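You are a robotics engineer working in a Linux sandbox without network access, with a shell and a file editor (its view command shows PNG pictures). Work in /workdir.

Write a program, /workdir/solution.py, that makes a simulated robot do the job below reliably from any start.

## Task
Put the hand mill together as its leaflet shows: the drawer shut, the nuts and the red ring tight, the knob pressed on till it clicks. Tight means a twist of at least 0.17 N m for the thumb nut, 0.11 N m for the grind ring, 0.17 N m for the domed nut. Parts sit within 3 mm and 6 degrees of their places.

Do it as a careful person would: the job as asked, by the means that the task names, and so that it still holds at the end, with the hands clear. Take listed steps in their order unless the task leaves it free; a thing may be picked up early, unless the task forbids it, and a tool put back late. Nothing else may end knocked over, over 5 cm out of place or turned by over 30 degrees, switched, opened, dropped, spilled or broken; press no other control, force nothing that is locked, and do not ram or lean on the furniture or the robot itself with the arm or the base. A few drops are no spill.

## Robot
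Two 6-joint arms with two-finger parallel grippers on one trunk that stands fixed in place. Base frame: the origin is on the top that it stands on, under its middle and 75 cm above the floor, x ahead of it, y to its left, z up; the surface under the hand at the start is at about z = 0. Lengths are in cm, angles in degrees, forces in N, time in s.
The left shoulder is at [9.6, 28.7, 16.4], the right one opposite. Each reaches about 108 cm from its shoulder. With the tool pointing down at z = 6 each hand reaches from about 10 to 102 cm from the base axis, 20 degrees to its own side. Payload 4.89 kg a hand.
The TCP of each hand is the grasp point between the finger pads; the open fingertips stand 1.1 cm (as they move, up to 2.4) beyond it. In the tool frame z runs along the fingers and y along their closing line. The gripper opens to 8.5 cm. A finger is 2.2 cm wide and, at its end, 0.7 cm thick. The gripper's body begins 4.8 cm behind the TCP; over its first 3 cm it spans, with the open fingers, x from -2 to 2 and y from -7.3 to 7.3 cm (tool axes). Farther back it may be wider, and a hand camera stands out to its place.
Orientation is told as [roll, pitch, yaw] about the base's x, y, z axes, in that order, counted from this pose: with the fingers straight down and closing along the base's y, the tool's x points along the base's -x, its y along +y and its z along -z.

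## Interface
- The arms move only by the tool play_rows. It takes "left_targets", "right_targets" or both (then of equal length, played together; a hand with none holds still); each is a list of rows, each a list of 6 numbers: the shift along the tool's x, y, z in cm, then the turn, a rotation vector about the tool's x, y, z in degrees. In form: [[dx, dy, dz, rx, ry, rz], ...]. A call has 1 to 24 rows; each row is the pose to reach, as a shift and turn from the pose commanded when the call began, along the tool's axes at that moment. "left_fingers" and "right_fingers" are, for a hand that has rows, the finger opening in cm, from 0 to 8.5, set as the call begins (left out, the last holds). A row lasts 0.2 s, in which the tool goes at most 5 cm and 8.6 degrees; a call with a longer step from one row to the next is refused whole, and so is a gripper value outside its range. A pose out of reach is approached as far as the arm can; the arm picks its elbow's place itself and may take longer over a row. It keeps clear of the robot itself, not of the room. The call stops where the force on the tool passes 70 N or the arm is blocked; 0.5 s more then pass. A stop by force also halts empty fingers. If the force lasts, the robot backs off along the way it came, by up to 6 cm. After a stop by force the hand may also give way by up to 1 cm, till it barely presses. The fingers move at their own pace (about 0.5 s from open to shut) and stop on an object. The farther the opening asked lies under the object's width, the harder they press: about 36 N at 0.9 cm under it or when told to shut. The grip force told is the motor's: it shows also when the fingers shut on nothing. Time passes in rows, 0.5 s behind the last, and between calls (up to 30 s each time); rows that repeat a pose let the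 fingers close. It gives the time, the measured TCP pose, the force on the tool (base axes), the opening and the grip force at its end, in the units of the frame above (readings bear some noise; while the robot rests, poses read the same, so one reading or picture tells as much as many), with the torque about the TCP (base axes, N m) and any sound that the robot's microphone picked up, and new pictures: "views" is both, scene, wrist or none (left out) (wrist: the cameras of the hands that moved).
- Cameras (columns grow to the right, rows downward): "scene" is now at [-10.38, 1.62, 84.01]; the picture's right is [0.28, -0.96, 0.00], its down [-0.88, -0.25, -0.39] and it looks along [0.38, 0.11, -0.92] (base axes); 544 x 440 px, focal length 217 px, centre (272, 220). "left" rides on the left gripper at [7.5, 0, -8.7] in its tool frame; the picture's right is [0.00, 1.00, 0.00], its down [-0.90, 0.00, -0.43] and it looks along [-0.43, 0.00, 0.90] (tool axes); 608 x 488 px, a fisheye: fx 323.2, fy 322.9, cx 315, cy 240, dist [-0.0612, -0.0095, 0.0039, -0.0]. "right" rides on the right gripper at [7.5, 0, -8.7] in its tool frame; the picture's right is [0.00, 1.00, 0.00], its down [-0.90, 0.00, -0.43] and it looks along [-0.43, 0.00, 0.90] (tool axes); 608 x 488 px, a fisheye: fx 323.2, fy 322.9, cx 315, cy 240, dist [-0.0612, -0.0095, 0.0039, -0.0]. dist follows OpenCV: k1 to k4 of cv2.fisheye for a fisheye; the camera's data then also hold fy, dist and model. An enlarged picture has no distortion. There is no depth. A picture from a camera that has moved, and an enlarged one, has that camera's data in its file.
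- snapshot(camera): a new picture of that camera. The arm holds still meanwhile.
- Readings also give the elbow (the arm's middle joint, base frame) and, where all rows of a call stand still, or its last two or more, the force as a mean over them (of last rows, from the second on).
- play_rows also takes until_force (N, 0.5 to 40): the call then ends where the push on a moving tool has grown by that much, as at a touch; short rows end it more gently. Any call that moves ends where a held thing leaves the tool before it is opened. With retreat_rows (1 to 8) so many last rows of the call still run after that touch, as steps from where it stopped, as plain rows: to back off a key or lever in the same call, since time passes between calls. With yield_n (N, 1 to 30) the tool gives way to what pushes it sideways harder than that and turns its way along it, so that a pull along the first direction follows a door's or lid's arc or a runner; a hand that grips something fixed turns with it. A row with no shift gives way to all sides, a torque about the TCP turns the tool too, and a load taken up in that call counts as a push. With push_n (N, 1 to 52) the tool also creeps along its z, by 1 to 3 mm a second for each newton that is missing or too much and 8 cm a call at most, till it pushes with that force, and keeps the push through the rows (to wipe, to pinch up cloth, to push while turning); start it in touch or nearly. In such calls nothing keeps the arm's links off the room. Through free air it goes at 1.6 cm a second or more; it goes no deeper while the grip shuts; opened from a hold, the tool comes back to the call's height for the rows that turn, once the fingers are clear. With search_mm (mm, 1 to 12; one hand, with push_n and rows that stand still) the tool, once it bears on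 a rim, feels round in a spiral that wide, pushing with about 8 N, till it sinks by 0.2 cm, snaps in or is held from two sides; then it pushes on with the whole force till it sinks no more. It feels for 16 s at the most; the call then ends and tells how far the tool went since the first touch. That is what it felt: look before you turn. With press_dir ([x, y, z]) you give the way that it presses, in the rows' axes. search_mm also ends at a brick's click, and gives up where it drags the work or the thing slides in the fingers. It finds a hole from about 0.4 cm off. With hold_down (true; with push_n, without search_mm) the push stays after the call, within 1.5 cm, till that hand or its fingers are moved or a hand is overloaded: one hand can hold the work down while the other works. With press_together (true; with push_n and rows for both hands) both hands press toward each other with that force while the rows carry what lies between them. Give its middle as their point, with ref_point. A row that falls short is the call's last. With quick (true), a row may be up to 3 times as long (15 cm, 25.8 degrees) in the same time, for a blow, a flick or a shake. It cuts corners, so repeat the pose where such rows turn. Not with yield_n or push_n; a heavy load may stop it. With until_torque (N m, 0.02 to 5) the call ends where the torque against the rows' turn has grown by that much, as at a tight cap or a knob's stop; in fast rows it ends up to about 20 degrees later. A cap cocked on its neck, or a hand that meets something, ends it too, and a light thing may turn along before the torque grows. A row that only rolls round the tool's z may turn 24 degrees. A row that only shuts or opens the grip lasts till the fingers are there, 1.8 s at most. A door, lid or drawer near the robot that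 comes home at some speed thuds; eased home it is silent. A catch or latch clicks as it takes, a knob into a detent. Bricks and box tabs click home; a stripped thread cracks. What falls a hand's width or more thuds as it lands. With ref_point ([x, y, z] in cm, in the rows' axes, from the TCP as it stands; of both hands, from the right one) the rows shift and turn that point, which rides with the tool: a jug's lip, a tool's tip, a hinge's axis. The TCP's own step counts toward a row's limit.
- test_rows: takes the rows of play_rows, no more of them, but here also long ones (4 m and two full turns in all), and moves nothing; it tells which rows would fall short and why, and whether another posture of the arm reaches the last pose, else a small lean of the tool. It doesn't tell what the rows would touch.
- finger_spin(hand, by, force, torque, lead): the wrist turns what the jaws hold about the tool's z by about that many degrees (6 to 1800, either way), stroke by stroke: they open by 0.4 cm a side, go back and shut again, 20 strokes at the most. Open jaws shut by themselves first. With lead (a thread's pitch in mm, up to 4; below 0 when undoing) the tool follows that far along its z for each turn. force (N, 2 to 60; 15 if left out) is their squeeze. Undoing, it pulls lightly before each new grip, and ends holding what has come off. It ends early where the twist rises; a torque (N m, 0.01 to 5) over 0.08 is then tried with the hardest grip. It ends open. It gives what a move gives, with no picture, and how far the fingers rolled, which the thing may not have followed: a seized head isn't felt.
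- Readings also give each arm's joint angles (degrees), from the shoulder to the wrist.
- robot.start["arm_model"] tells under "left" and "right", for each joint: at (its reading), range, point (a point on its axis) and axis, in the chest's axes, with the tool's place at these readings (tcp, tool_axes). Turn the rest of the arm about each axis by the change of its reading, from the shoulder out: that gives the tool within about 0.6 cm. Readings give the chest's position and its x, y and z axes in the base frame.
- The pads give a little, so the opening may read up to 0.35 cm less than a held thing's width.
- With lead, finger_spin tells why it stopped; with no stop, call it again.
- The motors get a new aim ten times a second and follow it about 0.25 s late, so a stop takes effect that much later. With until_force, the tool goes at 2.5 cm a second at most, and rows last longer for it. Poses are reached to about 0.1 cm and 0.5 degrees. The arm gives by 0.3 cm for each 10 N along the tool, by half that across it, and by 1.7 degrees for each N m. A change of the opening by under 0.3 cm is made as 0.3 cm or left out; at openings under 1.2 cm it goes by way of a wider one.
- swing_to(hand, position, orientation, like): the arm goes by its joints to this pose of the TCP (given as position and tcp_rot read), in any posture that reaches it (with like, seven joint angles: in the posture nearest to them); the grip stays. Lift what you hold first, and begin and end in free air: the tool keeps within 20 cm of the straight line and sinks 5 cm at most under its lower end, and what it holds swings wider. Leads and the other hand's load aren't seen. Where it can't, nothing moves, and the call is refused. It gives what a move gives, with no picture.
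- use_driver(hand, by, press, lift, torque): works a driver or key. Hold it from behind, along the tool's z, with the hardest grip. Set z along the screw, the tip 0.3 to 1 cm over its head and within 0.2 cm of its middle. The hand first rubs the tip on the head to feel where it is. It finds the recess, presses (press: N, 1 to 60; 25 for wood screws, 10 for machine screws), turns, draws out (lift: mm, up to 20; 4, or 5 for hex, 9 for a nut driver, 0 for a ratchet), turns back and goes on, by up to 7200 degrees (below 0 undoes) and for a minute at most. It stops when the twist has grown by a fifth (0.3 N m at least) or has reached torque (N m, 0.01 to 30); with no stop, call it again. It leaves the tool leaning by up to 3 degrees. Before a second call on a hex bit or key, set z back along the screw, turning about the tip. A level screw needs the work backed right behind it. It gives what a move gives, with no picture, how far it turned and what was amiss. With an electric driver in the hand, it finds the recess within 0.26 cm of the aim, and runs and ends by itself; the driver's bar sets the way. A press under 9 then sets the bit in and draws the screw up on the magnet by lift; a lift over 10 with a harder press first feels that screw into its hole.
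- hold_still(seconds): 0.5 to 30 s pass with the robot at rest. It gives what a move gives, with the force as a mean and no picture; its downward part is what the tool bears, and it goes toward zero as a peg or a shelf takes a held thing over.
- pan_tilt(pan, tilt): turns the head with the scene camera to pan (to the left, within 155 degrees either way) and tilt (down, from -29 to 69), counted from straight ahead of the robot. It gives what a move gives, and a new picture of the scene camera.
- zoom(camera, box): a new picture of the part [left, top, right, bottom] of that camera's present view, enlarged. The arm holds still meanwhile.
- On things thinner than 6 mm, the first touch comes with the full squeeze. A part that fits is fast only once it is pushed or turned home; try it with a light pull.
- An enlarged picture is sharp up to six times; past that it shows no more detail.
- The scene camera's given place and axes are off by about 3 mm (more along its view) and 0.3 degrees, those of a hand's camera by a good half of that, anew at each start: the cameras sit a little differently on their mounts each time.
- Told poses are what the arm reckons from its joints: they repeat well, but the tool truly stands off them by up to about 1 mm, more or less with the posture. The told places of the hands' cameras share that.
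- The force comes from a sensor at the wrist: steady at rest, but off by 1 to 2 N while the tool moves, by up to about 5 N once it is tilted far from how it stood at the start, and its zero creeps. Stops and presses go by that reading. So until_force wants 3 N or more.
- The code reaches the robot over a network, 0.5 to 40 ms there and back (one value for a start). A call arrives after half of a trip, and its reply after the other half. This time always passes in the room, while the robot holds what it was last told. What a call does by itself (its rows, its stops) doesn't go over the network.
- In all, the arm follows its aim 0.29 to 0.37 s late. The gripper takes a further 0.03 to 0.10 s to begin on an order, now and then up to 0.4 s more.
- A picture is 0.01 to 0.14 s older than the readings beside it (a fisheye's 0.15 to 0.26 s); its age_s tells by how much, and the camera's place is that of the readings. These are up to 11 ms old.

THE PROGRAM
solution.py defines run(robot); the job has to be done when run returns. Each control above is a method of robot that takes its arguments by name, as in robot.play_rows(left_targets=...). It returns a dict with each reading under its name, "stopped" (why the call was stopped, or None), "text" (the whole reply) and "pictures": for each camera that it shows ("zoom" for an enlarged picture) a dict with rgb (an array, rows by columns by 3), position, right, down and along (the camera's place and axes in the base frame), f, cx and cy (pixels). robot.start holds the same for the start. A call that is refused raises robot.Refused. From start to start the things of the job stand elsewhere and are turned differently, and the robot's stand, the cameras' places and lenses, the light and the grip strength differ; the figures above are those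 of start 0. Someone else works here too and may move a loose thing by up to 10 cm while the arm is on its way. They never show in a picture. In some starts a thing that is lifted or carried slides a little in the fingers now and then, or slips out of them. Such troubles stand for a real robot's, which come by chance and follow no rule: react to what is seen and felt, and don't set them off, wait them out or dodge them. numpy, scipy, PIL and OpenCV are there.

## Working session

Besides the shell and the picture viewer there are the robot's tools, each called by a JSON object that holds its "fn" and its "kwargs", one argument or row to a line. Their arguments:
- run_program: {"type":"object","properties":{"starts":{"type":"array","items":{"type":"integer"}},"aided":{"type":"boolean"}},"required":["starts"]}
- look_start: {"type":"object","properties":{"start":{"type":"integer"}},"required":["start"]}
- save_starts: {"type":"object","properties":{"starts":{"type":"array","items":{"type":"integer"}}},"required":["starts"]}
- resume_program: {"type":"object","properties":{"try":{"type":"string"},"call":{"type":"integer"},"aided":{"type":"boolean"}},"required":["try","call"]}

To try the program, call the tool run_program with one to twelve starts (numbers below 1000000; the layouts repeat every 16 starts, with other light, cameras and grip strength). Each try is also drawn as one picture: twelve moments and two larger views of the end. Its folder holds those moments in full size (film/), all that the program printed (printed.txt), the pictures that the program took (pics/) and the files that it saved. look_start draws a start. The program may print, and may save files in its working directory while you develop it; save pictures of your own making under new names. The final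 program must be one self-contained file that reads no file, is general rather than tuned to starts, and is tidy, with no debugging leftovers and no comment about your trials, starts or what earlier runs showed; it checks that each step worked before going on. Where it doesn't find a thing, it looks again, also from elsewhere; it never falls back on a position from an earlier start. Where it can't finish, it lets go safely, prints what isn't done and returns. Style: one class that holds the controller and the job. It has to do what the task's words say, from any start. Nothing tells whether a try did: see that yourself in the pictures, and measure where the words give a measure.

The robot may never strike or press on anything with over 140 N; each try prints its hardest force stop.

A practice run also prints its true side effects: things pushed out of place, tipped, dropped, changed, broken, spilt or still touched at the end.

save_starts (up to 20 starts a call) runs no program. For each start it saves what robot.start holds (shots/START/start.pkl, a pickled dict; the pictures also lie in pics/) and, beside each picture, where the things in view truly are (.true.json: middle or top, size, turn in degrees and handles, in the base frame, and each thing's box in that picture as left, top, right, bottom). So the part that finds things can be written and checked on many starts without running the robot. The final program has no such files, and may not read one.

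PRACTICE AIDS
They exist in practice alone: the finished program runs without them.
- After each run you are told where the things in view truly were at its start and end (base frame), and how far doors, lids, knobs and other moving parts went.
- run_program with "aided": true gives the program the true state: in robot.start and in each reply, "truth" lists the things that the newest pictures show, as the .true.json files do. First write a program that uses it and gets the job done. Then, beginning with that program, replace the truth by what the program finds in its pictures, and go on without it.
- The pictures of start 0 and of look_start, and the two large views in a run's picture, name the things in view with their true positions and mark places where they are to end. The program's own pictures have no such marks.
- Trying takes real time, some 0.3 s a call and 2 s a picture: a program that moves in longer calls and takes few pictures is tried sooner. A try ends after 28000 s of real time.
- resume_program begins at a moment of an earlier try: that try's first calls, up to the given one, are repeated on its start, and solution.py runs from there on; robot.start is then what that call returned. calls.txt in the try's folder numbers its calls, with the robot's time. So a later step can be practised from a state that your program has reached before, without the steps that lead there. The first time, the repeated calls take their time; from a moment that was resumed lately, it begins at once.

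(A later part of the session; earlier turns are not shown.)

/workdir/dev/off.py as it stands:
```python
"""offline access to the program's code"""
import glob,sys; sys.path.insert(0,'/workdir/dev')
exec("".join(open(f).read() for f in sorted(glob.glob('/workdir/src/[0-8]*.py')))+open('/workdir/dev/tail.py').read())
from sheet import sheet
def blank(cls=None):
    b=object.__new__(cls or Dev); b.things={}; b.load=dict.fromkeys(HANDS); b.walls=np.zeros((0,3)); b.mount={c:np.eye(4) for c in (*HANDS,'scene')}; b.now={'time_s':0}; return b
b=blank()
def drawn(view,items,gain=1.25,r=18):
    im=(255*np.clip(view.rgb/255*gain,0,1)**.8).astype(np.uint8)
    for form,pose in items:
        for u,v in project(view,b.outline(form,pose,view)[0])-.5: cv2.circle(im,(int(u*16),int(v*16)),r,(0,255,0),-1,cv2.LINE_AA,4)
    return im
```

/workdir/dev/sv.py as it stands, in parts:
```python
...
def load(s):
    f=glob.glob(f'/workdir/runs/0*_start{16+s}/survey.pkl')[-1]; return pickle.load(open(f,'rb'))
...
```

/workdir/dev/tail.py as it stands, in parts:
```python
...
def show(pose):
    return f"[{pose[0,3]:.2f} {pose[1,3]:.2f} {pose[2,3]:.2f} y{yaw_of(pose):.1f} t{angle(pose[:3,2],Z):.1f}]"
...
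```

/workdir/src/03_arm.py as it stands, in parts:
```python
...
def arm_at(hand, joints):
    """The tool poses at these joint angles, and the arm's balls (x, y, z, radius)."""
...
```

```bash
cd /workdir && for f in e1 e2 e3 e4 e5 e6 t8 t11 t15; do echo "# ---- $f"; cat dev/$f.py; done; cat dev/sheet.py dev/dbg.py
```

```text
# ---- e1
def inspect(b, name, hand):
    t = b.things[name]; b.park(OTHER[hand])
    views = b.look_closely(hand, carry(t.pose, t.form.corners), [name])
    pose, share = b.fit(t.form, t.pose, views, (.5, .5, .1, .3, .3, 0 if t.kind in BANDS else 3), (.4, .25, .15, .08, .06), b.screens(name))
    b.trace("inspect", t, views, pose, share); t.pose = pose
def run(robot):
    b = Dev(robot); b.seed(0)
    for h in HANDS: b.park(h)
    for h in HANDS:
        b.calibrate(h); b.say(h, b.mount[h][:3, 3], turn_of(b.mount[h]), show(b.things["case"].pose))
    b.save("cal")
    inspect(b, "drawer", "right")
    C = b.things["case"].pose; d = b.things["drawer"]
    goal = C @ frame((0, -5.6, FLOOR + .1)); plan = b.plan(d, goal[None]); b.say(plan.hand, plan.grip.lean, plan.grip.cost, show(plan.take), show(plan.put))
    h = plan.hand; b.take(d, plan); b.check_hold(h)
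    b.travel(h, shifted(C @ frame((0, -12, FLOOR + .1)) @ inverse(d.grip), 4 * Z)); b.check_hold(h)
    b.glide(h, C @ frame((0, -12, FLOOR + .1)) @ inverse(d.grip), 1); b.brief(h, "front")
    for y in (-10, -9, -7, -5.2):
        s = b.glide(h, C @ frame((0, y, FLOOR + .1)) @ inverse(d.grip), .3, until_force=4); b.brief(h, f"in {y}")
    b.tell("case", "drawer"); b.let_go(h, 1.2); b.nudge(h, 10 * Z, 2); b.tell("case", "drawer")
    b.save("drawer")
    yaw = yaw_of(C) + 90
    def push(y): return hand_pose(carry(C, (0, y, FLOOR + 2.0)), yaw, -25) @ frame((-0.9, 0, -2.2))
    b.travel(h, shifted(push(-14), 5 * Z), 0); b.glide(h, push(-14), 1)
    for y in (-12, -10, -8, -7.5, -7.2, -7, -6.8, -6.6, -6.4):
        s = b.glide(h, push(y), .2); b.brief(h, f"push {y}")
        if y > -8: b.tell("case", "drawer")
    b.glide(h, push(-9), 1); b.nudge(h, 10 * Z, 2)
    b.save("shut")
# ---- e2
def run(robot):
    b = Dev(robot); b.seed(0); rng = np.random.default_rng(1)
    for h in HANDS: b.park(h)
    views = {}
    for h in ("left", "right"):
        b.park(OTHER[h]); views[h] = []
        for name, combos in (("case", ((-135, -28), (-90, 20), (-45, -28), (0, -35), (45, -28), (100, 25), (135, -25))), ("drawer", ((20, -15), (100, -15), (-50, -15), (60, 20))), ("hopper", ((30, -15), (100, -20), (150, 10), (-150, -10)))):
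            t = b.things[name]
            for yaw, lean in combos:
                for far in (2.8 * t.form.size + 3, 3.6 * t.form.size + 6, 35):
                    cam = hand_pose((0, 0, 0), yaw, lean) @ HAND_CAMERA
                    pose = hand_pose(carry(t.pose, t.form.middle) - far * cam[:3, :3] @ unit([0, -.1, 1]) - cam[:3, 3], yaw, lean)
                    if b.room(h, joints_for(h, [pose]), 8.5, b.obstacles(), None, b.body(OTHER[h]))[0] > 1.8:
                        try: b.travel(h, pose)
                        except RuntimeError as e: print(e); continue
                        views[h].append((name, b.picture(h, carry(t.pose, t.form.corners)))); break
    pickle.dump(views, open("views.pkl", "wb"))
# ---- e3
def run(robot):
    b = revive(robot, "015_start0/state_cone.pkl")
    for name, z, entry, sp in (("burr", 6.7, 18.2, 1), ("hopper", 7.2, 18.2, 1), ("bridge", 11.9, 18.2, 1)):
        h, goal = fetch(b, name, frame(z * Z + (name == "cone") * .5 * Z), entry)
        left = down_on(b, h, goal, entry, sp)
        if left > .3: b.feel(h); b.brief(h, "felt"); b.lower(h, shifted(goal, -.4 * Z)); b.brief(h, "again")
        release(b, h); b.things[name].pose = flat(goal, z); b.save(name)
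# ---- e4
def run(robot):
    b = revive(robot, "025_start0/state_knobon.pkl"); h = "left"; b.aim[h] = b.tool(h); names = ("knob", "crank", "spindle", "dome", "collar", "spring")
    b.set_fingers(h, 4); b.call("hold_still", seconds=3); b.tell(*names)
    b.set_fingers(h, 0)
    for k in range(5):
        b.nudge(h, .15 * Z); b.brief(h); b.tell("knob", "crank", camera=h)
    b.set_fingers(h, 4); b.nudge(h, 6 * Z); b.call("hold_still", seconds=10); b.tell(*names)
    b.travel(h, looking_at(carry(b.things["case"].pose, (3, 0, 16)), 22, 180, -50), 8.5)
    b.picture(h, carry(b.things["case"].pose, [(-2, 0, 12), (9, 0, 21)])); b.tell(*names, camera=h)
# ---- e5
def which(robot):
    T = [t for t in robot.start["truth"] if t["name"] == "mill spindle" or t["name"] == "grind ring"]
    for s in range(16):
        if np.abs(np.array(pickle.load(open(f"/workdir/shots/{s}/start.pkl", "rb"))["left_position"]) - robot.start["left_position"]).max() < 1.0 and np.abs(np.array(pickle.load(open(f"/workdir/shots/{s}/start.pkl", "rb"))["right_position"]) - robot.start["right_position"]).max() < 1.0: return s
    for s in range(16):
        U = json.load(open(f"/workdir/runs/00{3 if s < 8 else 4}_start{s}/truth.json"))
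        if T and all(any(u["name"] == t["name"] and np.abs(np.subtract(u["centre"], t["centre"])).max() < .25 for u in U) for t in T): return s
def survey_data(b, s):
    out = {"start": list(b.lens.values())}; b.lens = {k: Record(**vars(v)) for k, v in b.lens.items()}
    for h in HANDS: b.park(h)
    b.lens["scene"] = b.view_of("scene", b.call("pan_tilt", pan=15, tilt=66)["pictures"]["scene"]); out["wide"] = [b.lens["scene"]] + [b.picture(h) for h in HANDS]
    foot = 44.6 if s == 11 else 54.6; by = b.things["board"].pose[1, 3]
    tiles = [np.array([(foot + x + i, by + y + j, 1) for i in np.linspace(-14.5, 14.5, 6) for j in np.linspace(-16, 16, 6)]) for x, y in ((-37.5, -9), (-8.5, -9), (-8.5, 22.5), (-8.5, 54), (-37.5, 54), (-37.5, 22.5))]
    out["scene"] = [b.picture("scene", t) for t in tiles]; out["hand"] = []
    for t in tiles:
        out["hand"].append(b.look(t, 36, others=out["scene"][:1])); b.say(out["hand"][-1].camera, show(out["hand"][-1].tool))
    return out
def run(robot):
    b = Dev(robot); s = which(robot); b.seed(s); b.T = {}
    call = b.call
    def noting(control, **a):
        r = call(control, **a)
        for t in r.get("truth", []): b.T[t["name"], tuple(np.round(t["centre"]))] = t
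        return r
    b.call = noting
    out = survey_data(b, s); out["truth"] = list(b.T.values()); out["layout"] = s
    pickle.dump(out, open("survey.pkl", "wb")); print("\n" * 3000, "layout", s)
# ---- e6
KEEP = False
def collect(b):
    out = {}
    for h in HANDS: b.park(h)
    for h in HANDS:
        try: b.calibrate(h)
        except RuntimeError as e: b.say("calibrate", h, e)
    for n, t in sorted(b.things.items(), key=lambda i: i[1].pose[1, 3]):
        if n == "board": continue
        c = carry(t.pose, t.form.middle); P = c + (t.form.size + 1.5) * np.vstack([heading(np.arange(0, 360, 45)) * (.5 if n == "spindle" else 1), Z * .8, -Z * .3 if n != "spindle" else -Z])
        try:
            v = b.look(P, 21 + t.form.size, [n]); out[n] = [v, b.look(P, 21 + t.form.size, [n], [v], (v.camera,))]
        except RuntimeError as e: b.say(n, e)
    return out
def run(robot):
    b = Dev(robot); s = which(robot); b.seed(s)
    out = {"start": [Record(**vars(v)) for v in b.lens.values()], "layout": s}
    out["close"] = collect(b); out["mount"] = b.mount
    pickle.dump(out, open("close.pkl", "wb"))
# ---- t8
exec(open("/workdir/solution.py").read())
from mock import Mock
for s in (12,15):
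    m=Mock(globals(),s); b=Dev(m); b.seed(s); b.trace=lambda *a:None; out=collect(b); b.say(s,{n:v[0].camera[0]+str(round(angle(v[0].pose[:3,2],v[1].pose[:3,2]))) for n,v in out.items()})
# ---- t11
exec(open('/workdir/dev/sv.py').read())
for s in LAY[int(sys.argv[1])::2]:
    d=load(s); T=true_things(d); regrey(d['start']+d['wide']+d['scene']+d['hand']); t0=time.time(); out=[f"L{s}"]
    b.things=leaflets(d)
    for n in 'case board drawer hopper ring bridge crank burr knob nut1 nut2 collar cone dome spring'.split():
        k=T[n].kind; form=SHAPES[k]; size=form.size
        if n=='drawer': b.things['spindle']=T['spindle']
        big=n in('case','board'); by=T['board'].pose[1,3]; V=d['wide'] if big else d['hand']
        n=n if k!='nut' or n not in b.things else 'nut1'
        G=b.guesses(n,k,V,grid_round((28,15),(34,50),1.) if big else grid_round((28,by+25),(34,50),np.clip(size/5,.4,1)),8)
        H=[]
        for j,(sc,p) in enumerate(G):
            if sc<.3*G[0][0]: continue
            p,sh=b.fit(form,p,V,(1,1,.02,.1,.1,0 if k in BANDS else 8),np.array((1,.6,.4,.3))*(2 if big else 1.3 if size>4 else .7),b.screens(n)); H.append((sh*sc**.5,p,j,sc,sh))
        H.sort(key=lambda h:-h[0])
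        cs=[t for t in T.values() if t.kind==k and t.name not in b.things]
        e=[min(np.linalg.norm(mid(k,h[1])[:2]-t.centre[:2]) for t in cs) for h in H]; i=int(np.argmax(np.array(e)<2)) if e else 0
        if not e or e[i]>2: out.append(f"{n}:MISS({min(e,default=0):.1f})"); t=T[n] if n not in b.things else cs[0]
        else:
            t=min(cs,key=lambda t:np.linalg.norm(mid(k,H[i][1])[:2]-t.centre[:2])); others=[h[0] for j,h in enumerate(H) if e[j]>2]
            out.append(f"{n[:3]}{'!'*i}{'^'*H[i][2]}:{H[i][0]*100:.0f}/{max(others,default=0)*100:.0f}"+(f" e{e[i]:.1f}" if e[i]>.8 else ""))
        b.things[t.name]=t
    print(*out,f"{time.time()-t0:.0f}s",flush=True)
# ---- t15
exec(open('/workdir/dev/sv.py').read())
Q=(.2,.15); rng=np.random.default_rng(1); ims=[];names=[]
for s in CLOSE[int(sys.argv[1])::2]:
    d=load_close(s); T=true_things(d); b.things={**leaflets(d),**T}; out=[f"L{s}"]; t0=time.time()
    for n,V in d['close'].items():
        if n in('spindle',): continue
        k=T[n].kind; g=shifted(turned(T[n].pose,rng.normal(0,2)*Z,T[n].centre),rng.normal(0,.4,3)*[1,1,0])
        F=b.recognise(n,k,V,g); f=F[0]; tl=lambda f:angle(f.pose[:3,2],Z)
        lv=[x for x in F if not x.loose]; ls=[x for x in F if x.loose and gap(x.pose,f.pose)[0]>-1 and angle(x.pose[:3,2],(lv[0] if T[n].tilt%180<3 else f).pose[:3,2])>15]
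        e=np.linalg.norm(mid(k,(lv[0] if T[n].tilt%180<3 else f).pose)[:2]-T[n].centre[:2])
        out.append(f"{n[:3]}{'' if T[n].tilt<3 else '<%d>'%T[n].tilt}:{'U' if tl(lv[0])<90 else 'I'}{lv[0].score*100:.0f}/{max([x.score for x in lv[1:] if gap(x.pose,lv[0].pose)[1]>20 and (k!='bridge' or abs(gap(x.pose,lv[0].pose)[1]-180)>20)],default=0)*100:.0f}"+(f"/{ls[0].score*100:.0f}" if ls else "")+(f"[{f.score*100:.0f}@{tl(f):.0f}]" if T[n].tilt%180>3 or tl(f)%180>8 and tl(f)<172 else "")+(f" e{e:.2f}" if e>.2 else ""))
        if T[n].tilt>3: ims+=[drawn(v,[(T[n].form,f.pose)]) for v in V]; names+=[f"{s}{n}"]*2
    print(*out,f"{time.time()-t0:.0f}s",flush=True)
sheet(ims,names,f'/workdir/pics/a{sys.argv[1]}.png',cols=5,w=360,ratio=1)
import cv2, numpy as np
def sheet(ims, names, path, cols=4, w=420, gain=1.0, ratio=.8):
    out=[]
    for im,n in zip(ims,names):
        im=np.clip(im.astype(float)*gain,0,255).astype(np.uint8)
        h=int(w*ratio)
        s=min(w/im.shape[1],h/im.shape[0])
        r=cv2.resize(im,None,fx=s,fy=s,interpolation=cv2.INTER_AREA if s<1 else cv2.INTER_CUBIC)[:h,:w]
        t=np.zeros((h,w,3),np.uint8); t[:r.shape[0],:r.shape[1]]=r[:,:,::-1]
        cv2.putText(t,str(n),(4,16),0,0.55,(0,255,255),1,cv2.LINE_AA); out.append(t)
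    while len(out)%cols: out.append(np.zeros_like(out[0]))
    cv2.imwrite(path,np.vstack([np.hstack(out[i:i+cols]) for i in range(0,len(out),cols)]))
def rectify(pic, origin, ex, ey, xr, yr, ppc=100, grid=0.5, gain=1.0):
    """picture resampled on the plane origin + x ex + y ey, y up, with a grid"""
    from lib import project
    xs=np.arange(xr[0],xr[1],1/ppc); ys=np.arange(yr[1],yr[0],-1/ppc)
    P=np.asarray(origin)+xs[None,:,None]*np.asarray(ex)+ys[:,None,None]*np.asarray(ey)
    uv=project(pic,P).astype(np.float32)
    im=cv2.remap(pic['rgb'],uv[...,0]-.5,uv[...,1]-.5,cv2.INTER_CUBIC)
    im=(255*np.clip(im/255.*gain,0,1)**.75).astype(np.uint8)
    o=im.copy()
    if grid:
        for x in np.arange(np.ceil(xr[0]/grid),xr[1]/grid)*grid:
            u=int(round((x-xr[0])*ppc)); cv2.line(o,(u,0),(u,len(ys)),(0,255,0) if abs(x-round(x))<1e-6 else (0,160,255),1)
        for y in np.arange(np.ceil(yr[0]/grid),yr[1]/grid)*grid:
            v=int(round((yr[1]-y)*ppc)); cv2.line(o,(0,v),(len(xs),v),(0,255,0) if abs(y-round(y))<1e-6 else (0,160,255),1)
        im=cv2.addWeighted(im,.65,o,.35,0)
    return im
"""python dev/dbg.py run pattern... : contact sheet of the debug pictures"""
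import sys,glob,cv2,os; sys.path.insert(0,'/workdir/dev')
from sheet import sheet
run=glob.glob('/workdir/runs/'+sys.argv[1]+'*')[0]
fs=sorted({f for p in sys.argv[2:] or [''] for f in glob.glob(f'{run}/dbg/*{p}*.jpg')})
n=len(fs); cols=min(n,3 if n<7 else 4 if n<13 else 6)
sheet([cv2.imread(f)[:,:,::-1] for f in fs],[os.path.basename(f)[:-4] for f in fs],'/workdir/pics/a.png',cols=cols,w=min(480,1500//cols),ratio=1); print(n)
```

View /workdir/start0/pics/000_scene.png

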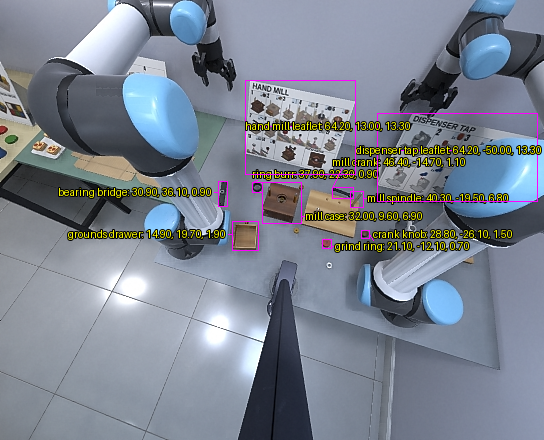

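```bash
cd /workdir && python - <<'E'
import json
for s in range(16):
    T=json.load(open(f'dev/truth/{s}.json'))
    g=lambda n:[t for t in T if t['name']==n]
    o=[f"L{s}"]
    for n in ('mill case','mill parts board','mill spindle','grounds drawer'):
        for t in g(n): o.append(f"{n.split()[-1]} {t['centre']} y{t['yaw']:.0f} t{t['tilt']:.0f}")
    print(*o)
print({t['name'] for s in range(16) for t in json.load(open(f'dev/truth/{s}.json'))})
for t in json.load(open('dev/truth/0.json')):
    print(t['name'],t['centre'],t.get('size'))
E
```

```text
L0 case [32.0, 9.6, 6.9] y-90 t0 board [34.8, -11.5, 1.1] y-90 t0 spindle [40.3, -19.5, 6.8] y-90 t0 drawer [14.9, 19.7, 1.9] y104 t0
L1 case [32.4, 13.8, 6.9] y-85 t0 board [32.8, -7.1, 1.1] y-89 t0 spindle [38.4, -15.1, 6.8] y-89 t0 drawer [21.6, 30.5, 1.9] y150 t0
L2 case [26.7, 14.5, 6.9] y97 t0 board [37.6, -6.6, 1.1] y-93 t0 spindle [42.8, -14.8, 6.8] y-93 t0 drawer [42.7, 14.1, 1.9] y103 t0
L3 case [39.4, 17.4, 6.9] y149 t0 board [32.1, -15.6, 1.1] y-92 t0 spindle [37.3, -23.8, 6.8] y-92 t0 drawer [18.6, 25.0, 1.9] y123 t0
L4 case [44.3, 16.2, 6.9] y-72 t0 board [34.8, -6.5, 1.1] y-90 t0 spindle [40.3, -14.5, 6.8] y-90 t0 drawer [23.8, 20.6, 1.9] y132 t0
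L5 case [35.2, 12.7, 6.9] y23 t0 board [34.8, -11.5, 1.1] y-90 t0 spindle [40.3, -19.5, 6.8] y-90 t0 drawer [6.9, 21.2, 1.9] y-166 t0
L6 case [35.0, 10.2, 6.9] y-78 t0 board [36.3, -11.1, 1.1] y-91 t0 spindle [41.7, -19.2, 6.8] y-91 t0 drawer [26.9, 25.4, 1.9] y101 t0
L7 case [26.9, 24.4, 6.9] y122 t0 board [34.8, -11.5, 1.1] y-90 t0 spindle [40.3, -19.5, 6.8] y-90 t0 drawer [44.4, 23.6, 1.9] y-113 t0
L8 case [35.4, 8.8, 6.9] y70 t0 board [35.4, -14.3, 1.1] y-94 t0 spindle [40.4, -22.7, 6.8] y-94 t0 drawer [19.3, 28.0, 1.9] y148 t0
L9 case [31.6, 11.0, 6.9] y-93 t0 board [22.9, -13.2, 1.1] y-78 t0 spindle [29.9, -19.9, 6.8] y-78 t0 drawer [26.6, 26.5, 1.9] y-76 t0
L10 case [37.8, 11.3, 6.9] y-168 t0 board [33.9, -13.5, 1.1] y-95 t0 spindle [38.7, -21.9, 6.8] y-95 t0 drawer [20.0, 23.9, 1.9] y-77 t0
L11 case [14.4, 8.7, 6.9] y12 t0 board [24.8, -11.5, 1.1] y-90 t0 spindle [30.3, -19.5, 6.8] y-90 t0 drawer [-0.4, 14.5, 1.9] y-175 t0
L12 case [21.1, 30.3, 6.9] y144 t0 board [34.8, 8.5, 1.1] y-90 t0 spindle [40.3, 0.5, 6.8] y-90 t0 drawer [26.0, 51.2, 1.9] y108 t0
L13 case [36.7, 10.9, 6.9] y178 t0 board [38.6, -14.2, 1.1] y-79 t0 spindle [45.5, -20.9, 6.8] y-79 t0 drawer [16.2, 28.5, 1.9] y48 t0
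L14 case [38.6, 22.3, 6.9] y-174 t0 board [34.8, -6.5, 1.1] y-90 t0 spindle [40.3, -14.5, 6.8] y-90 t0 drawer [21.9, 17.6, 1.9] y-56 t0
L15 case [36.8, 10.1, 6.9] y138 t0 board [33.2, -13.1, 1.1] y-90 t0 spindle [38.7, -21.1, 6.8] y-90 t0 drawer [23.2, 32.2, 1.9] y26 t0
{'mill spring', 'cone burr', 'domed nut', 'mill case', 'pizza box lid flap', 'spring collar', 'bearing bridge', 'crank knob', 'grind ring', 'mill spindle', 'ring burr', 'thumb nut', 'mill crank', 'mill parts board', 'grounds drawer', 'dispenser tap leaflet', 'bean hopper', 'hand mill leaflet'}
mill case [32.0, 9.6, 6.9] [12.8, 12.8, 13.7]
grounds drawer [14.9, 19.7, 1.9] [9.0, 11.6, 3.8]
mill spindle [40.3, -19.5, 6.8] [1.6, 1.6, 12.8]
cone burr [47.2, 18.5, 0.9] [2.8, 2.8, 1.8]
ring burr [37.9, 22.3, 0.9] [4.2, 4.2, 1.8]
bean hopper [17.6, 33.6, 2.1] [7.8, 7.8, 4.2]
bearing bridge [30.9, 36.1, 0.9] [12.6, 2.4, 1.8]
mill spring [33.9, -5.8, 2.0] [1.5, 1.5, 1.2]
spring collar [12.6, -14.9, 0.4] [2.2, 2.2, 0.9]
mill crank [46.4, -14.7, 1.1] [9.3, 2.0, 2.2]
thumb nut [43.5, 3.4, 0.7] [2.2, 2.2, 1.4]
thumb nut [22.7, 0.6, 0.7] [2.2, 2.2, 1.4]
grind ring [21.1, -12.1, 0.7] [3.4, 3.4, 1.4]
domed nut [51.6, -1.8, 0.9] [2.4, 2.4, 1.7]
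crank knob [28.8, -26.1, 1.5] [2.8, 2.8, 3.0]
dispenser tap leaflet [64.2, -50.0, 13.3] [42.0, 19.3, 26.5]
mill parts board [34.8, -11.5, 1.1] [21.5, 17.0, 2.1]
hand mill leaflet [64.2, 13.0, 13.3] [42.0, 19.3, 26.5]
pizza box lid flap [38.5, 58.5, 0.2] None
```

```bash
cd /workdir && ls runs/014_start0 runs/023_start0 | head -40; for r in 014 015 016 019 022 023 024 025; do f=$(ls runs/${r}_start0/*.py 2>/dev/null | head -1); echo "#### $r $f"; [ -n "$f" ] && awk '/^KEEP/{p=1;next} p' $f | grep -v "^def inspect\|^def fetch" | tail -32; done
```

```text
runs/014_start0:
calls.txt
dbg
film
film.png
pics
printed.txt
solution.py
state_shut.pkl

runs/023_start0:
calls.txt
dbg
film
film.png
pics
printed.txt
solution.py
state_collar.pkl
state_crank.pkl
state_domeon.pkl
state_spring.pkl
state_square.pkl
#### 014 runs/014_start0/solution.py
    t = b.things[name]; inspect(b, name); C = b.things["case"].pose
    plan = b.plan(t, C @ seat @ likenesses(t.kind), steepest, hands); h = plan.hand
    b.say("plan", name, h, "lean", plan.grip.lean, "cost", plan.grip.cost, show(plan.take), show(plan.put))
    seat = inverse(C) @ plan.put @ inverse(plan.grip.pose)
    b.take(t, plan); b.check_hold(h); b.brief(h, "held")
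    b.find_mill(h, shifted(plan.put, (entry - seat[2, 3] + 2) * Z), carry(C, (*seat[:2, 3], entry))); b.check_hold(h)
    return h, b.things["case"].pose @ seat
def down_on(b, h, goal, entry, on_spindle, below=.4):
    t = b.load[h]; top = shifted(goal, (entry + .4 - goal[2, 3]) * Z)
    if on_spindle: top[:2, 3] = carry(b.things["spindle"].pose, 12.8 * Z)[:2]
    b.travel(h, shifted(top, 1 * Z) @ inverse(t.grip)); b.glide(h, top @ inverse(t.grip), .5)
    left = b.lower(h, shifted(goal, -below * Z), .2) - below; b.call("hold_still", seconds=.5); b.brief(h, f"lowered {t.name} {left:.2f} z={(b.tool(h) @ t.grip)[2, 3]:.2f}")
    return left
def release(b, h, up=13):
    t = b.load[h]; b.let_go(h); t.fitted = True; b.nudge(h, up * Z, 1.5); b.set_fingers(h, 8.5); b.tell(t.kind, "case", "spindle", camera=h)
def run(robot):
    b = revive(robot, "013_start0/state_drawer.pkl"); h = "left"; b.things["drawer"].fitted = True
    for t in b.things.values(): t.form = SHAPES[t.kind]
    b.find_mill(h, hand_pose((28, 9.6, 22), 0), carry(b.things["case"].pose, DECK * Z))
    C = b.things["case"].pose; yaw = yaw_of(C) + 90
    def push(y): return hand_pose(carry(C, (0, y, FLOOR + 1.8)), yaw, -20) @ frame((1.05, 0, -2.3))
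    b.travel(h, shifted(push(-14), 5 * Z), 0); b.glide(h, push(-14), 1)
    for y in (-8, -7.5, -7.2, -7, -6.8, -6.6):
        s = b.glide(h, push(y), .2, until_force=6); b.brief(h, f"push {y}")
        b.tell("case", "drawer")
    b.glide(h, push(-9), 1); b.nudge(h, 10 * Z, 2); b.things["drawer"].pose = C @ frame((0, -.28, FLOOR))
    b.save("shut")
    for name, z, entry, sp in (("spindle", 5.4, 6.4, 0), ("cone", 6.6, 18.2, 1), ("burr", 6.7, 18.2, 1), ("hopper", 7.2, 18.2, 1), ("bridge", 11.9, 18.2, 1)):
        h, goal = fetch(b, name, frame(z * Z + (name == "cone") * .5 * Z), entry)
        left = down_on(b, h, goal, entry, sp)
        if left > .3: b.feel(h); b.brief(h, "felt"); b.lower(h, shifted(goal, -.4 * Z)); b.brief(h, "again")
        release(b, h); b.things[name].pose = flat(goal, z); b.save(name)
#### 015 runs/015_start0/solution.py
    t = b.things[name]; hand = hand or ("left" if t.pose[1, 3] > 5 else "right"); b.park(OTHER[hand])
    views = b.look_closely(hand, carry(t.pose, t.form.corners), [name])
    pose, share = b.fit(t.form, t.pose, views, (.5, .5, .1, .3, .3, 0 if t.kind in BANDS else 3), (.4, .25, .15, .08, .06), b.screens(name))
    b.trace("inspect", t, views, pose, share); t.pose = flat(pose, t.pose[2, 3])
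    """returns hand and the part's pose (in case axes) for its seat"""
    t = b.things[name]; inspect(b, name); C = b.things["case"].pose
    plan = b.plan(t, C @ seat @ likenesses(t.kind), steepest, hands); h = plan.hand
    b.say("plan", name, h, "lean", plan.grip.lean, "cost", plan.grip.cost, show(plan.take), show(plan.put))
    seat = inverse(C) @ plan.put @ inverse(plan.grip.pose)
    b.take(t, plan); b.check_hold(h); b.brief(h, "held")
    b.find_mill(h, shifted(plan.put, (entry - seat[2, 3] + 2) * Z), carry(C, (*seat[:2, 3], entry))); b.check_hold(h)
    return h, b.things["case"].pose @ seat
def down_on(b, h, goal, entry, on_spindle, below=.4):
    t = b.load[h]; top = shifted(goal, (entry + .4 - goal[2, 3]) * Z)
    if on_spindle: top[:2, 3] = carry(b.things["spindle"].pose, 12.8 * Z)[:2]
    b.travel(h, shifted(top, 1 * Z) @ inverse(t.grip)); b.glide(h, top @ inverse(t.grip), .5)
    left = b.lower(h, shifted(goal, -below * Z), .2) - below; b.call("hold_still", seconds=.5); b.brief(h, f"lowered {t.name} {left:.2f} z={(b.tool(h) @ t.grip)[2, 3]:.2f}")
    return left
def release(b, h, up=13):
    t = b.load[h]; b.let_go(h); t.fitted = True; b.nudge(h, up * Z, 1.5); b.set_fingers(h, 8.5); b.tell(t.kind, "case", "spindle", camera=h)
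def run(robot):
    b = revive(robot, "014_start0/state_shut.pkl"); b.move_case(shifted(b.things["case"].pose,.5*X))
    for name, z, entry, sp in (("spindle", 5.4, 6.4, 0), ("cone", 6.6, 18.2, 1), ("burr", 6.7, 18.2, 1), ("hopper", 7.2, 18.2, 1), ("bridge", 11.9, 18.2, 1)):
        h, goal = fetch(b, name, frame(z * Z + (name == "cone") * .5 * Z), entry)
        left = down_on(b, h, goal, entry, sp)
        if left > .3: b.feel(h); b.brief(h, "felt"); b.lower(h, shifted(goal, -.4 * Z)); b.brief(h, "again")
        release(b, h); b.things[name].pose = flat(goal, z); b.save(name)
#### 016 runs/016_start0/solution.py
#### 019 runs/019_start0/solution.py
    b.find_mill(h, shifted(plan.put, (entry - seat[2, 3] + 2) * Z), carry(C, (*seat[:2, 3], entry))); b.check_hold(h)
    return h, b.things["case"].pose @ seat
def down_on(b, h, goal, entry, on_spindle, below=.4):
    t = b.load[h]; top = shifted(goal, (entry + .4 - goal[2, 3]) * Z)
    if on_spindle: top[:2, 3] = carry(b.things["spindle"].pose, 12.8 * Z)[:2]
    b.travel(h, shifted(top, 1 * Z) @ inverse(t.grip)); b.glide(h, top @ inverse(t.grip), .5)
    left = b.lower(h, shifted(goal, -below * Z), .2) - below; b.call("hold_still", seconds=.5); b.brief(h, f"lowered {t.name} {left:.2f} z={(b.tool(h) @ t.grip)[2, 3]:.2f}")
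    return left
def release(b, h, up=13):
    t = b.load[h]; b.let_go(h); t.fitted = True; b.nudge(h, up * Z, 1.5); b.set_fingers(h, 8.5); b.tell(t.kind, "case", "spindle", camera=h)
def run(robot):
    b = revive(robot, "018_start0/state_nuton.pkl"); h = [k for k in HANDS if b.load[k]][0]
    t = b.load[h]; b.let_go(h, 0.8); t.fitted = True; C = b.things["case"].pose; t.pose = C @ frame((POST, 0, 13.2))
    b.tell("nut", camera=h)
    mid = yaw_of(C) + 180 * round((yaw_of(b.tool(h)) + 180 - yaw_of(C)) / 180); b.say("mid", mid, h)
    top = hand_pose(carry(C, (POST, 0, 13.2 + .5 + fingertip(2.1))), mid + 55)
    b.glide(h, top); b.brief(h, "top")
    total = 0
    for k in range(17):
        stop = b.roll(h, 110, 23, 0, 3, until_torque=0.1); total += 110; b.brief(h, f"turn {k}")
        if stop: break
        b.roll(h, -110, 23, 3.0, 2)
        if k % 3 == 2: b.nudge(h, -.1 * Z); b.tell("nut", "case", "spindle", camera=h)
    b.save("nearly")
    for k in range(6):
        stop = b.roll(h, 110, 6, 0, 3, until_torque=0.08); b.brief(h, f"slow {k}")
        if stop: break
        b.roll(h, -110, 23, 3.0, 2)
    for k in range(12):
        b.roll(h, 2, 3); b.brief(h, f"step {k}")
        if k % 3 == 2: b.tell("nut", "case", camera=h)
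        if abs(b.now[h + "_ft_torque"][2]) > .36: break
#### 022 runs/022_start0/solution.py
    t = b.things[name]; hand = hand or ("left" if t.pose[1, 3] > 5 or t.pose[0, 3] < 25 else "right"); b.park(OTHER[hand])
    views = b.look_closely(hand, carry(t.pose, t.form.corners), [name])
    pose, share = b.fit(t.form, t.pose, views, (.5, .5, .1, .3, .3, 0 if t.kind in BANDS else 3), (.4, .25, .15, .08, .06), b.screens(name))
    b.trace("inspect", t, views, pose, share); t.pose = flat(pose, t.pose[2, 3])
    """returns hand and the part's pose (in case axes) for its seat"""
    t = b.things[name]; inspect(b, name); C = b.things["case"].pose
    plan = b.plan(t, C @ seat @ likenesses(t.kind), steepest, hands); h = plan.hand
    b.say("plan", name, h, "lean", plan.grip.lean, "cost", plan.grip.cost, show(plan.take), show(plan.put))
    seat = inverse(C) @ plan.put @ inverse(plan.grip.pose)
    b.take(t, plan); b.check_hold(h); b.brief(h, "held")
    b.find_mill(h, shifted(plan.put, (entry - seat[2, 3] + 2) * Z), carry(C, (*seat[:2, 3], entry))); b.check_hold(h)
    return h, b.things["case"].pose @ seat
def down_on(b, h, goal, entry, on_spindle, below=.4):
    t = b.load[h]; top = shifted(goal, (entry + .4 - goal[2, 3]) * Z)
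    if on_spindle: top[:2, 3] = carry(b.things["spindle"].pose, 12.8 * Z)[:2]
    b.travel(h, shifted(top, 1 * Z) @ inverse(t.grip)); b.glide(h, top @ inverse(t.grip), .5)
    left = b.lower(h, shifted(goal, -below * Z), .2) - below; b.call("hold_still", seconds=.5); b.brief(h, f"lowered {t.name} {left:.2f} z={(b.tool(h) @ t.grip)[2, 3]:.2f}")
    return left
def release(b, h, up=13):
    t = b.load[h]; b.let_go(h); t.fitted = True; b.nudge(h, up * Z, 1.5); b.set_fingers(h, 8.5); b.tell(t.kind, "case", "spindle", camera=h)
def run(robot):
    b = revive(robot, "019_start0/state_nearly.pkl"); h = "left"; b.aim[h] = b.tool(h)
    b.set_fingers(h, 3); b.nudge(h, 8 * Z); b.things["nut1"].pose[2, 3] = 12.6
    for name, x, z, entry, span, want in (("nut2", -POST, 12.6, 13.7, 110, .25), ("ring", 0, 12.6, 18.2, 160, .17)):
        h, goal = fetch(b, name, frame((x, 0, z + .3)), entry, 0)
        t = b.load[h]; down_on(b, h, goal, entry, x == 0); b.let_go(h, .8); t.fitted = True; b.tell(t.kind, camera=h); b.save(name + "on")
        C = b.things["case"].pose; t.pose = flat(goal, t.pose[2, 3] - C[2, 3]); b.say(show(t.pose))
        mid = yaw_of(C) + 180 * round((yaw_of(b.tool(h)) + 180 - yaw_of(C)) / 180) if x else yaw_of(b.tool(h)) + 180
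        print(b.screw(h, t, z, mid, span, want)); b.nudge(h, 8 * Z); b.tell(t.kind, "case", "spindle", "cone", camera=h); t.pose[2, 3] = z; b.save(name)
#### 023 runs/023_start0/solution.py
    """returns hand and the part's pose (in case axes) for its seat"""
    t = b.things[name]; inspect(b, name); C = b.things["case"].pose
    plan = b.plan(t, C @ seat @ likenesses(t.kind), steepest, hands); h = plan.hand
    b.say("plan", name, h, "lean", plan.grip.lean, "cost", plan.grip.cost, show(plan.take), show(plan.put))
    seat = inverse(C) @ plan.put @ inverse(plan.grip.pose)
    b.take(t, plan); b.check_hold(h); b.brief(h, "held")
    b.find_mill(h, shifted(plan.put, (entry - seat[2, 3] + 2) * Z), carry(C, (*seat[:2, 3], entry))); b.check_hold(h)
    return h, b.things["case"].pose @ seat
def down_on(b, h, goal, entry, on_spindle, below=.4):
    t = b.load[h]; top = shifted(goal, (entry + .4 - goal[2, 3]) * Z)
    if on_spindle: top[:2, 3] = carry(b.things["spindle"].pose, 12.8 * Z)[:2]
    b.travel(h, shifted(top, 1 * Z) @ inverse(t.grip)); b.glide(h, top @ inverse(t.grip), .5)
    left = b.lower(h, shifted(goal, -below * Z), .2) - below; b.call("hold_still", seconds=.5); b.brief(h, f"lowered {t.name} {left:.2f} z={(b.tool(h) @ t.grip)[2, 3]:.2f}")
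    return left
def release(b, h, up=13):
    t = b.load[h]; b.let_go(h); t.fitted = True; b.nudge(h, up * Z, 1.5); b.set_fingers(h, 8.5); b.tell(t.kind, "case", "spindle", camera=h)
N0=469
def run(robot):
    b = revive(robot, "022_start0/state_ring.pkl"); b.count = N0; b.things["ring"].pose[2, 3] = 12.7
    for name, z in (("spring", 14.1), ("collar", 15.3)):
        h, goal = fetch(b, name, frame((0, 0, z)), 18.2)
        t = b.load[h]; down_on(b, h, goal, 18.2, 1); release(b, h, 7); t.pose = flat(goal, z); b.save(name)
    C = b.things["case"].pose; S = b.things["spindle"].pose
    top = hand_pose(carry(S, (11.0 + fingertip(.7)) * Z), yaw_of(C) + 90)
    b.travel(h, shifted(top, 4 * Z), 2.0); b.glide(h, top, 1); b.set_fingers(h, 0); b.brief(h, "square"); b.tell("spindle", "case", camera=h)
    b.set_fingers(h, 2); b.nudge(h, 5 * Z); b.tell("spindle", camera=h); b.save("square")
    h, goal = fetch(b, "crank", frame((0, 0, 16.3)), 18.2)
    t = b.load[h]; down_on(b, h, goal, 18.2, 1); release(b, h, 7); t.pose = flat(goal, 16.3); b.save("crank")
    h, goal = fetch(b, "dome", frame((0, 0, 17.6)), 18.2, 0)
    t = b.load[h]; down_on(b, h, goal, 18.2, 1); b.let_go(h, .8); t.fitted = True; b.tell("dome", "crank", camera=h); b.save("domeon")
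    for k in range(4):
        b.roll(h, -80, 23, 3.2, 3); b.roll(h, 80, 23, 0, 3); b.brief(h); b.tell("dome", "crank", camera=h)
#### 024 runs/024_start0/solution.py
    t = b.things[name]; inspect(b, name); C = b.things["case"].pose
    plan = b.plan(t, C @ seat @ likenesses(t.kind), steepest, hands); h = plan.hand
    b.say("plan", name, h, "lean", plan.grip.lean, "cost", plan.grip.cost, show(plan.take), show(plan.put))
    seat = inverse(C) @ plan.put @ inverse(plan.grip.pose)
    b.take(t, plan); b.check_hold(h); b.brief(h, "held")
    b.find_mill(h, shifted(plan.put, (entry - seat[2, 3] + 2) * Z), carry(C, (*seat[:2, 3], entry))); b.check_hold(h)
    return h, b.things["case"].pose @ seat
def down_on(b, h, goal, entry, on_spindle, below=.4):
    t = b.load[h]; top = shifted(goal, (entry + .4 - goal[2, 3]) * Z)
    if on_spindle: top[:2, 3] = carry(b.things["spindle"].pose, 12.8 * Z)[:2]
    b.travel(h, shifted(top, 1 * Z) @ inverse(t.grip)); b.glide(h, top @ inverse(t.grip), .5)
    left = b.lower(h, shifted(goal, -below * Z), .2) - below; b.call("hold_still", seconds=.5); b.brief(h, f"lowered {t.name} {left:.2f} z={(b.tool(h) @ t.grip)[2, 3]:.2f}")
    return left
def release(b, h, up=13):
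    t = b.load[h]; b.let_go(h); t.fitted = True; b.nudge(h, up * Z, 1.5); b.set_fingers(h, 8.5); b.tell(t.kind, "case", "spindle", camera=h)
def run(robot):
    b = revive(robot, "023_start0/state_domeon.pkl"); h, g = "left", "right"
    C = b.things["case"].pose; K = b.things["crank"].pose; t = b.things["dome"]; t.pose = flat(t.pose, 17.6)
    b.things["crank"].pose = K @ frame(.4 * Z, 11 * Y) @ frame(-.4 * Z)
    obs = b.obstacles(["dome"]); best = []
    for lean in (45, 60, 75, 90, -45, -60, -75, -90):
        hold = hand_pose(carry(K, (7.6, 0, 0)), yaw_of(K) + (0 if lean > 0 else 180), lean) @ frame((0, 0, 1.0 - fingertip(2.6)))
        j = joints_for(g, [hold]); r = b.room(g, j, 2.6, obs)[0]
        if r > -5:
            balls = np.vstack([placed(hold, gripper_balls(2.6)), arm_at(g, j[0])[1]])
            sw = b.room(h, joints_for(h, [hand_pose(carry(t.pose, 3 * Z), y) for y in range(0, 360, 20)]), 3.2, obs, None, balls)
            print(lean, j.round(), round(r, 2), sw.round(1)); best.append((min(r, .4) + (sw > .1).sum(), lean, hold))
    _, lean, hold = max(best, key=lambda q: q[0]); b.say("lean", lean)
    b.travel(h, hand_pose(carry(t.pose, 4 * Z), -90 - 30))
    b.travel(g, hold @ frame(-5 * Z), 2.6); b.glide(g, hold, 1, until_force=8); b.brief(g, "cage"); b.tell("crank", "dome", camera=g); b.save("cage")
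    print(b.screw(h, t, 17.1, -90, 160, .25)); b.brief(g); b.nudge(h, 5 * Z); b.glide(g, hold @ frame(-5 * Z)); b.tell("crank", "dome", "case", camera=g)
    t.pose[2, 3] = 17.1; b.things["crank"].pose = K; b.save("dome")
#### 025 runs/025_start0/solution.py
    t = b.things[name]; hand = hand or ("left" if t.pose[1, 3] > 5 or t.pose[0, 3] < 25 else "right"); b.park(OTHER[hand])
    views = b.look_closely(hand, carry(t.pose, t.form.corners), [name])
    pose, share = b.fit(t.form, t.pose, views, (.5, .5, .1, .3, .3, 0 if t.kind in BANDS else 3), (.4, .25, .15, .08, .06), b.screens(name))
    b.trace("inspect", t, views, pose, share); t.pose = flat(pose, t.pose[2, 3])
    """returns hand and the part's pose (in case axes) for its seat"""
    t = b.things[name]; inspect(b, name); C = b.things["case"].pose
    plan = b.plan(t, C @ seat @ likenesses(t.kind), steepest, hands); h = plan.hand
    b.say("plan", name, h, "lean", plan.grip.lean, "cost", plan.grip.cost, show(plan.take), show(plan.put))
    seat = inverse(C) @ plan.put @ inverse(plan.grip.pose)
    b.take(t, plan); b.check_hold(h); b.brief(h, "held")
    b.find_mill(h, shifted(plan.put, (entry - seat[2, 3] + 2) * Z), carry(C, (*seat[:2, 3], entry))); b.check_hold(h)
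    return h, b.things["case"].pose @ seat
def down_on(b, h, goal, entry, on_spindle, below=.4):
    t = b.load[h]; top = shifted(goal, (entry + .4 - goal[2, 3]) * Z)
    if on_spindle: top[:2, 3] = carry(b.things["spindle"].pose, 12.8 * Z)[:2]
    b.travel(h, shifted(top, 1 * Z) @ inverse(t.grip)); b.glide(h, top @ inverse(t.grip), .5)
    left = b.lower(h, shifted(goal, -below * Z), .2) - below; b.call("hold_still", seconds=.5); b.brief(h, f"lowered {t.name} {left:.2f} z={(b.tool(h) @ t.grip)[2, 3]:.2f}")
    return left
def release(b, h, up=13):
    t = b.load[h]; b.let_go(h); t.fitted = True; b.nudge(h, up * Z, 1.5); b.set_fingers(h, 8.5); b.tell(t.kind, "case", "spindle", camera=h)
def run(robot):
    b = revive(robot, "024_start0/state_dome.pkl"); C = b.things["case"].pose
    k = b.things["crank"]; k.pose = C @ frame(16.15 * Z, -4 * Z); t = b.things["knob"]
    h, goal = fetch(b, "knob", frame((0, 0, 17), -4 * Z) @ frame(7.5 * X), 18.4, 0)
    v = b.picture(h, carry(k.pose, k.form.corners))
    pose, share = b.fit(k.form, k.pose, [v], (.05, .05, .05, .3, .5, 5), (.6, .3, .2, .1, .06), b.screens("crank")); b.trace("crank", k, [v], pose, share); k.pose = pose
    goal[:2, 3] = carry(pose, (7.5, 0, 2))[:2]
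    down_on(b, h, goal, 18.4, 0); b.tell("knob", "crank", camera=h); b.save("knobon")
    for k in range(14):
        b.nudge(h, -.12 * Z); b.brief(h); b.tell("knob", "case", camera=h)
        if b.force(h)[2] > 38: break
    b.nudge(h, 1.5 * Z, .1, until_force=b.force(h)[2] + 6); b.brief(h);  b.tell("knob", "case", "crank", camera=h)
```

```bash
cd /workdir && python - <<'E'
import json
for s in range(16):
    T=json.load(open(f'dev/truth/{s}.json'))
    print(s,*[f"{t['name'][:5]} {t['centre'][:2]} y{t['yaw']:.0f}" for t in T if 'leaflet' in t['name'] or 'pizza' in t['name']])
exec(open('dev/off.py').read())
for h,r in (('left',-15),('left',0),('right',0)):
    print(show(arm_at(h,np.array([r,-10,84,74,90,r]))[0]))
import pickle
for s in range(16):
    S=pickle.load(open(f'shots/{s}/start.pkl','rb')); print(s,S['left_position'],S['right_position'],S['left_joint angles'][0],S['right_joint angles'][0],S['head pan, tilt'])
E
```

```text
Traceback (most recent call last):
  File "<stdin>", line 4, in <module>
KeyError: 'yaw'
```

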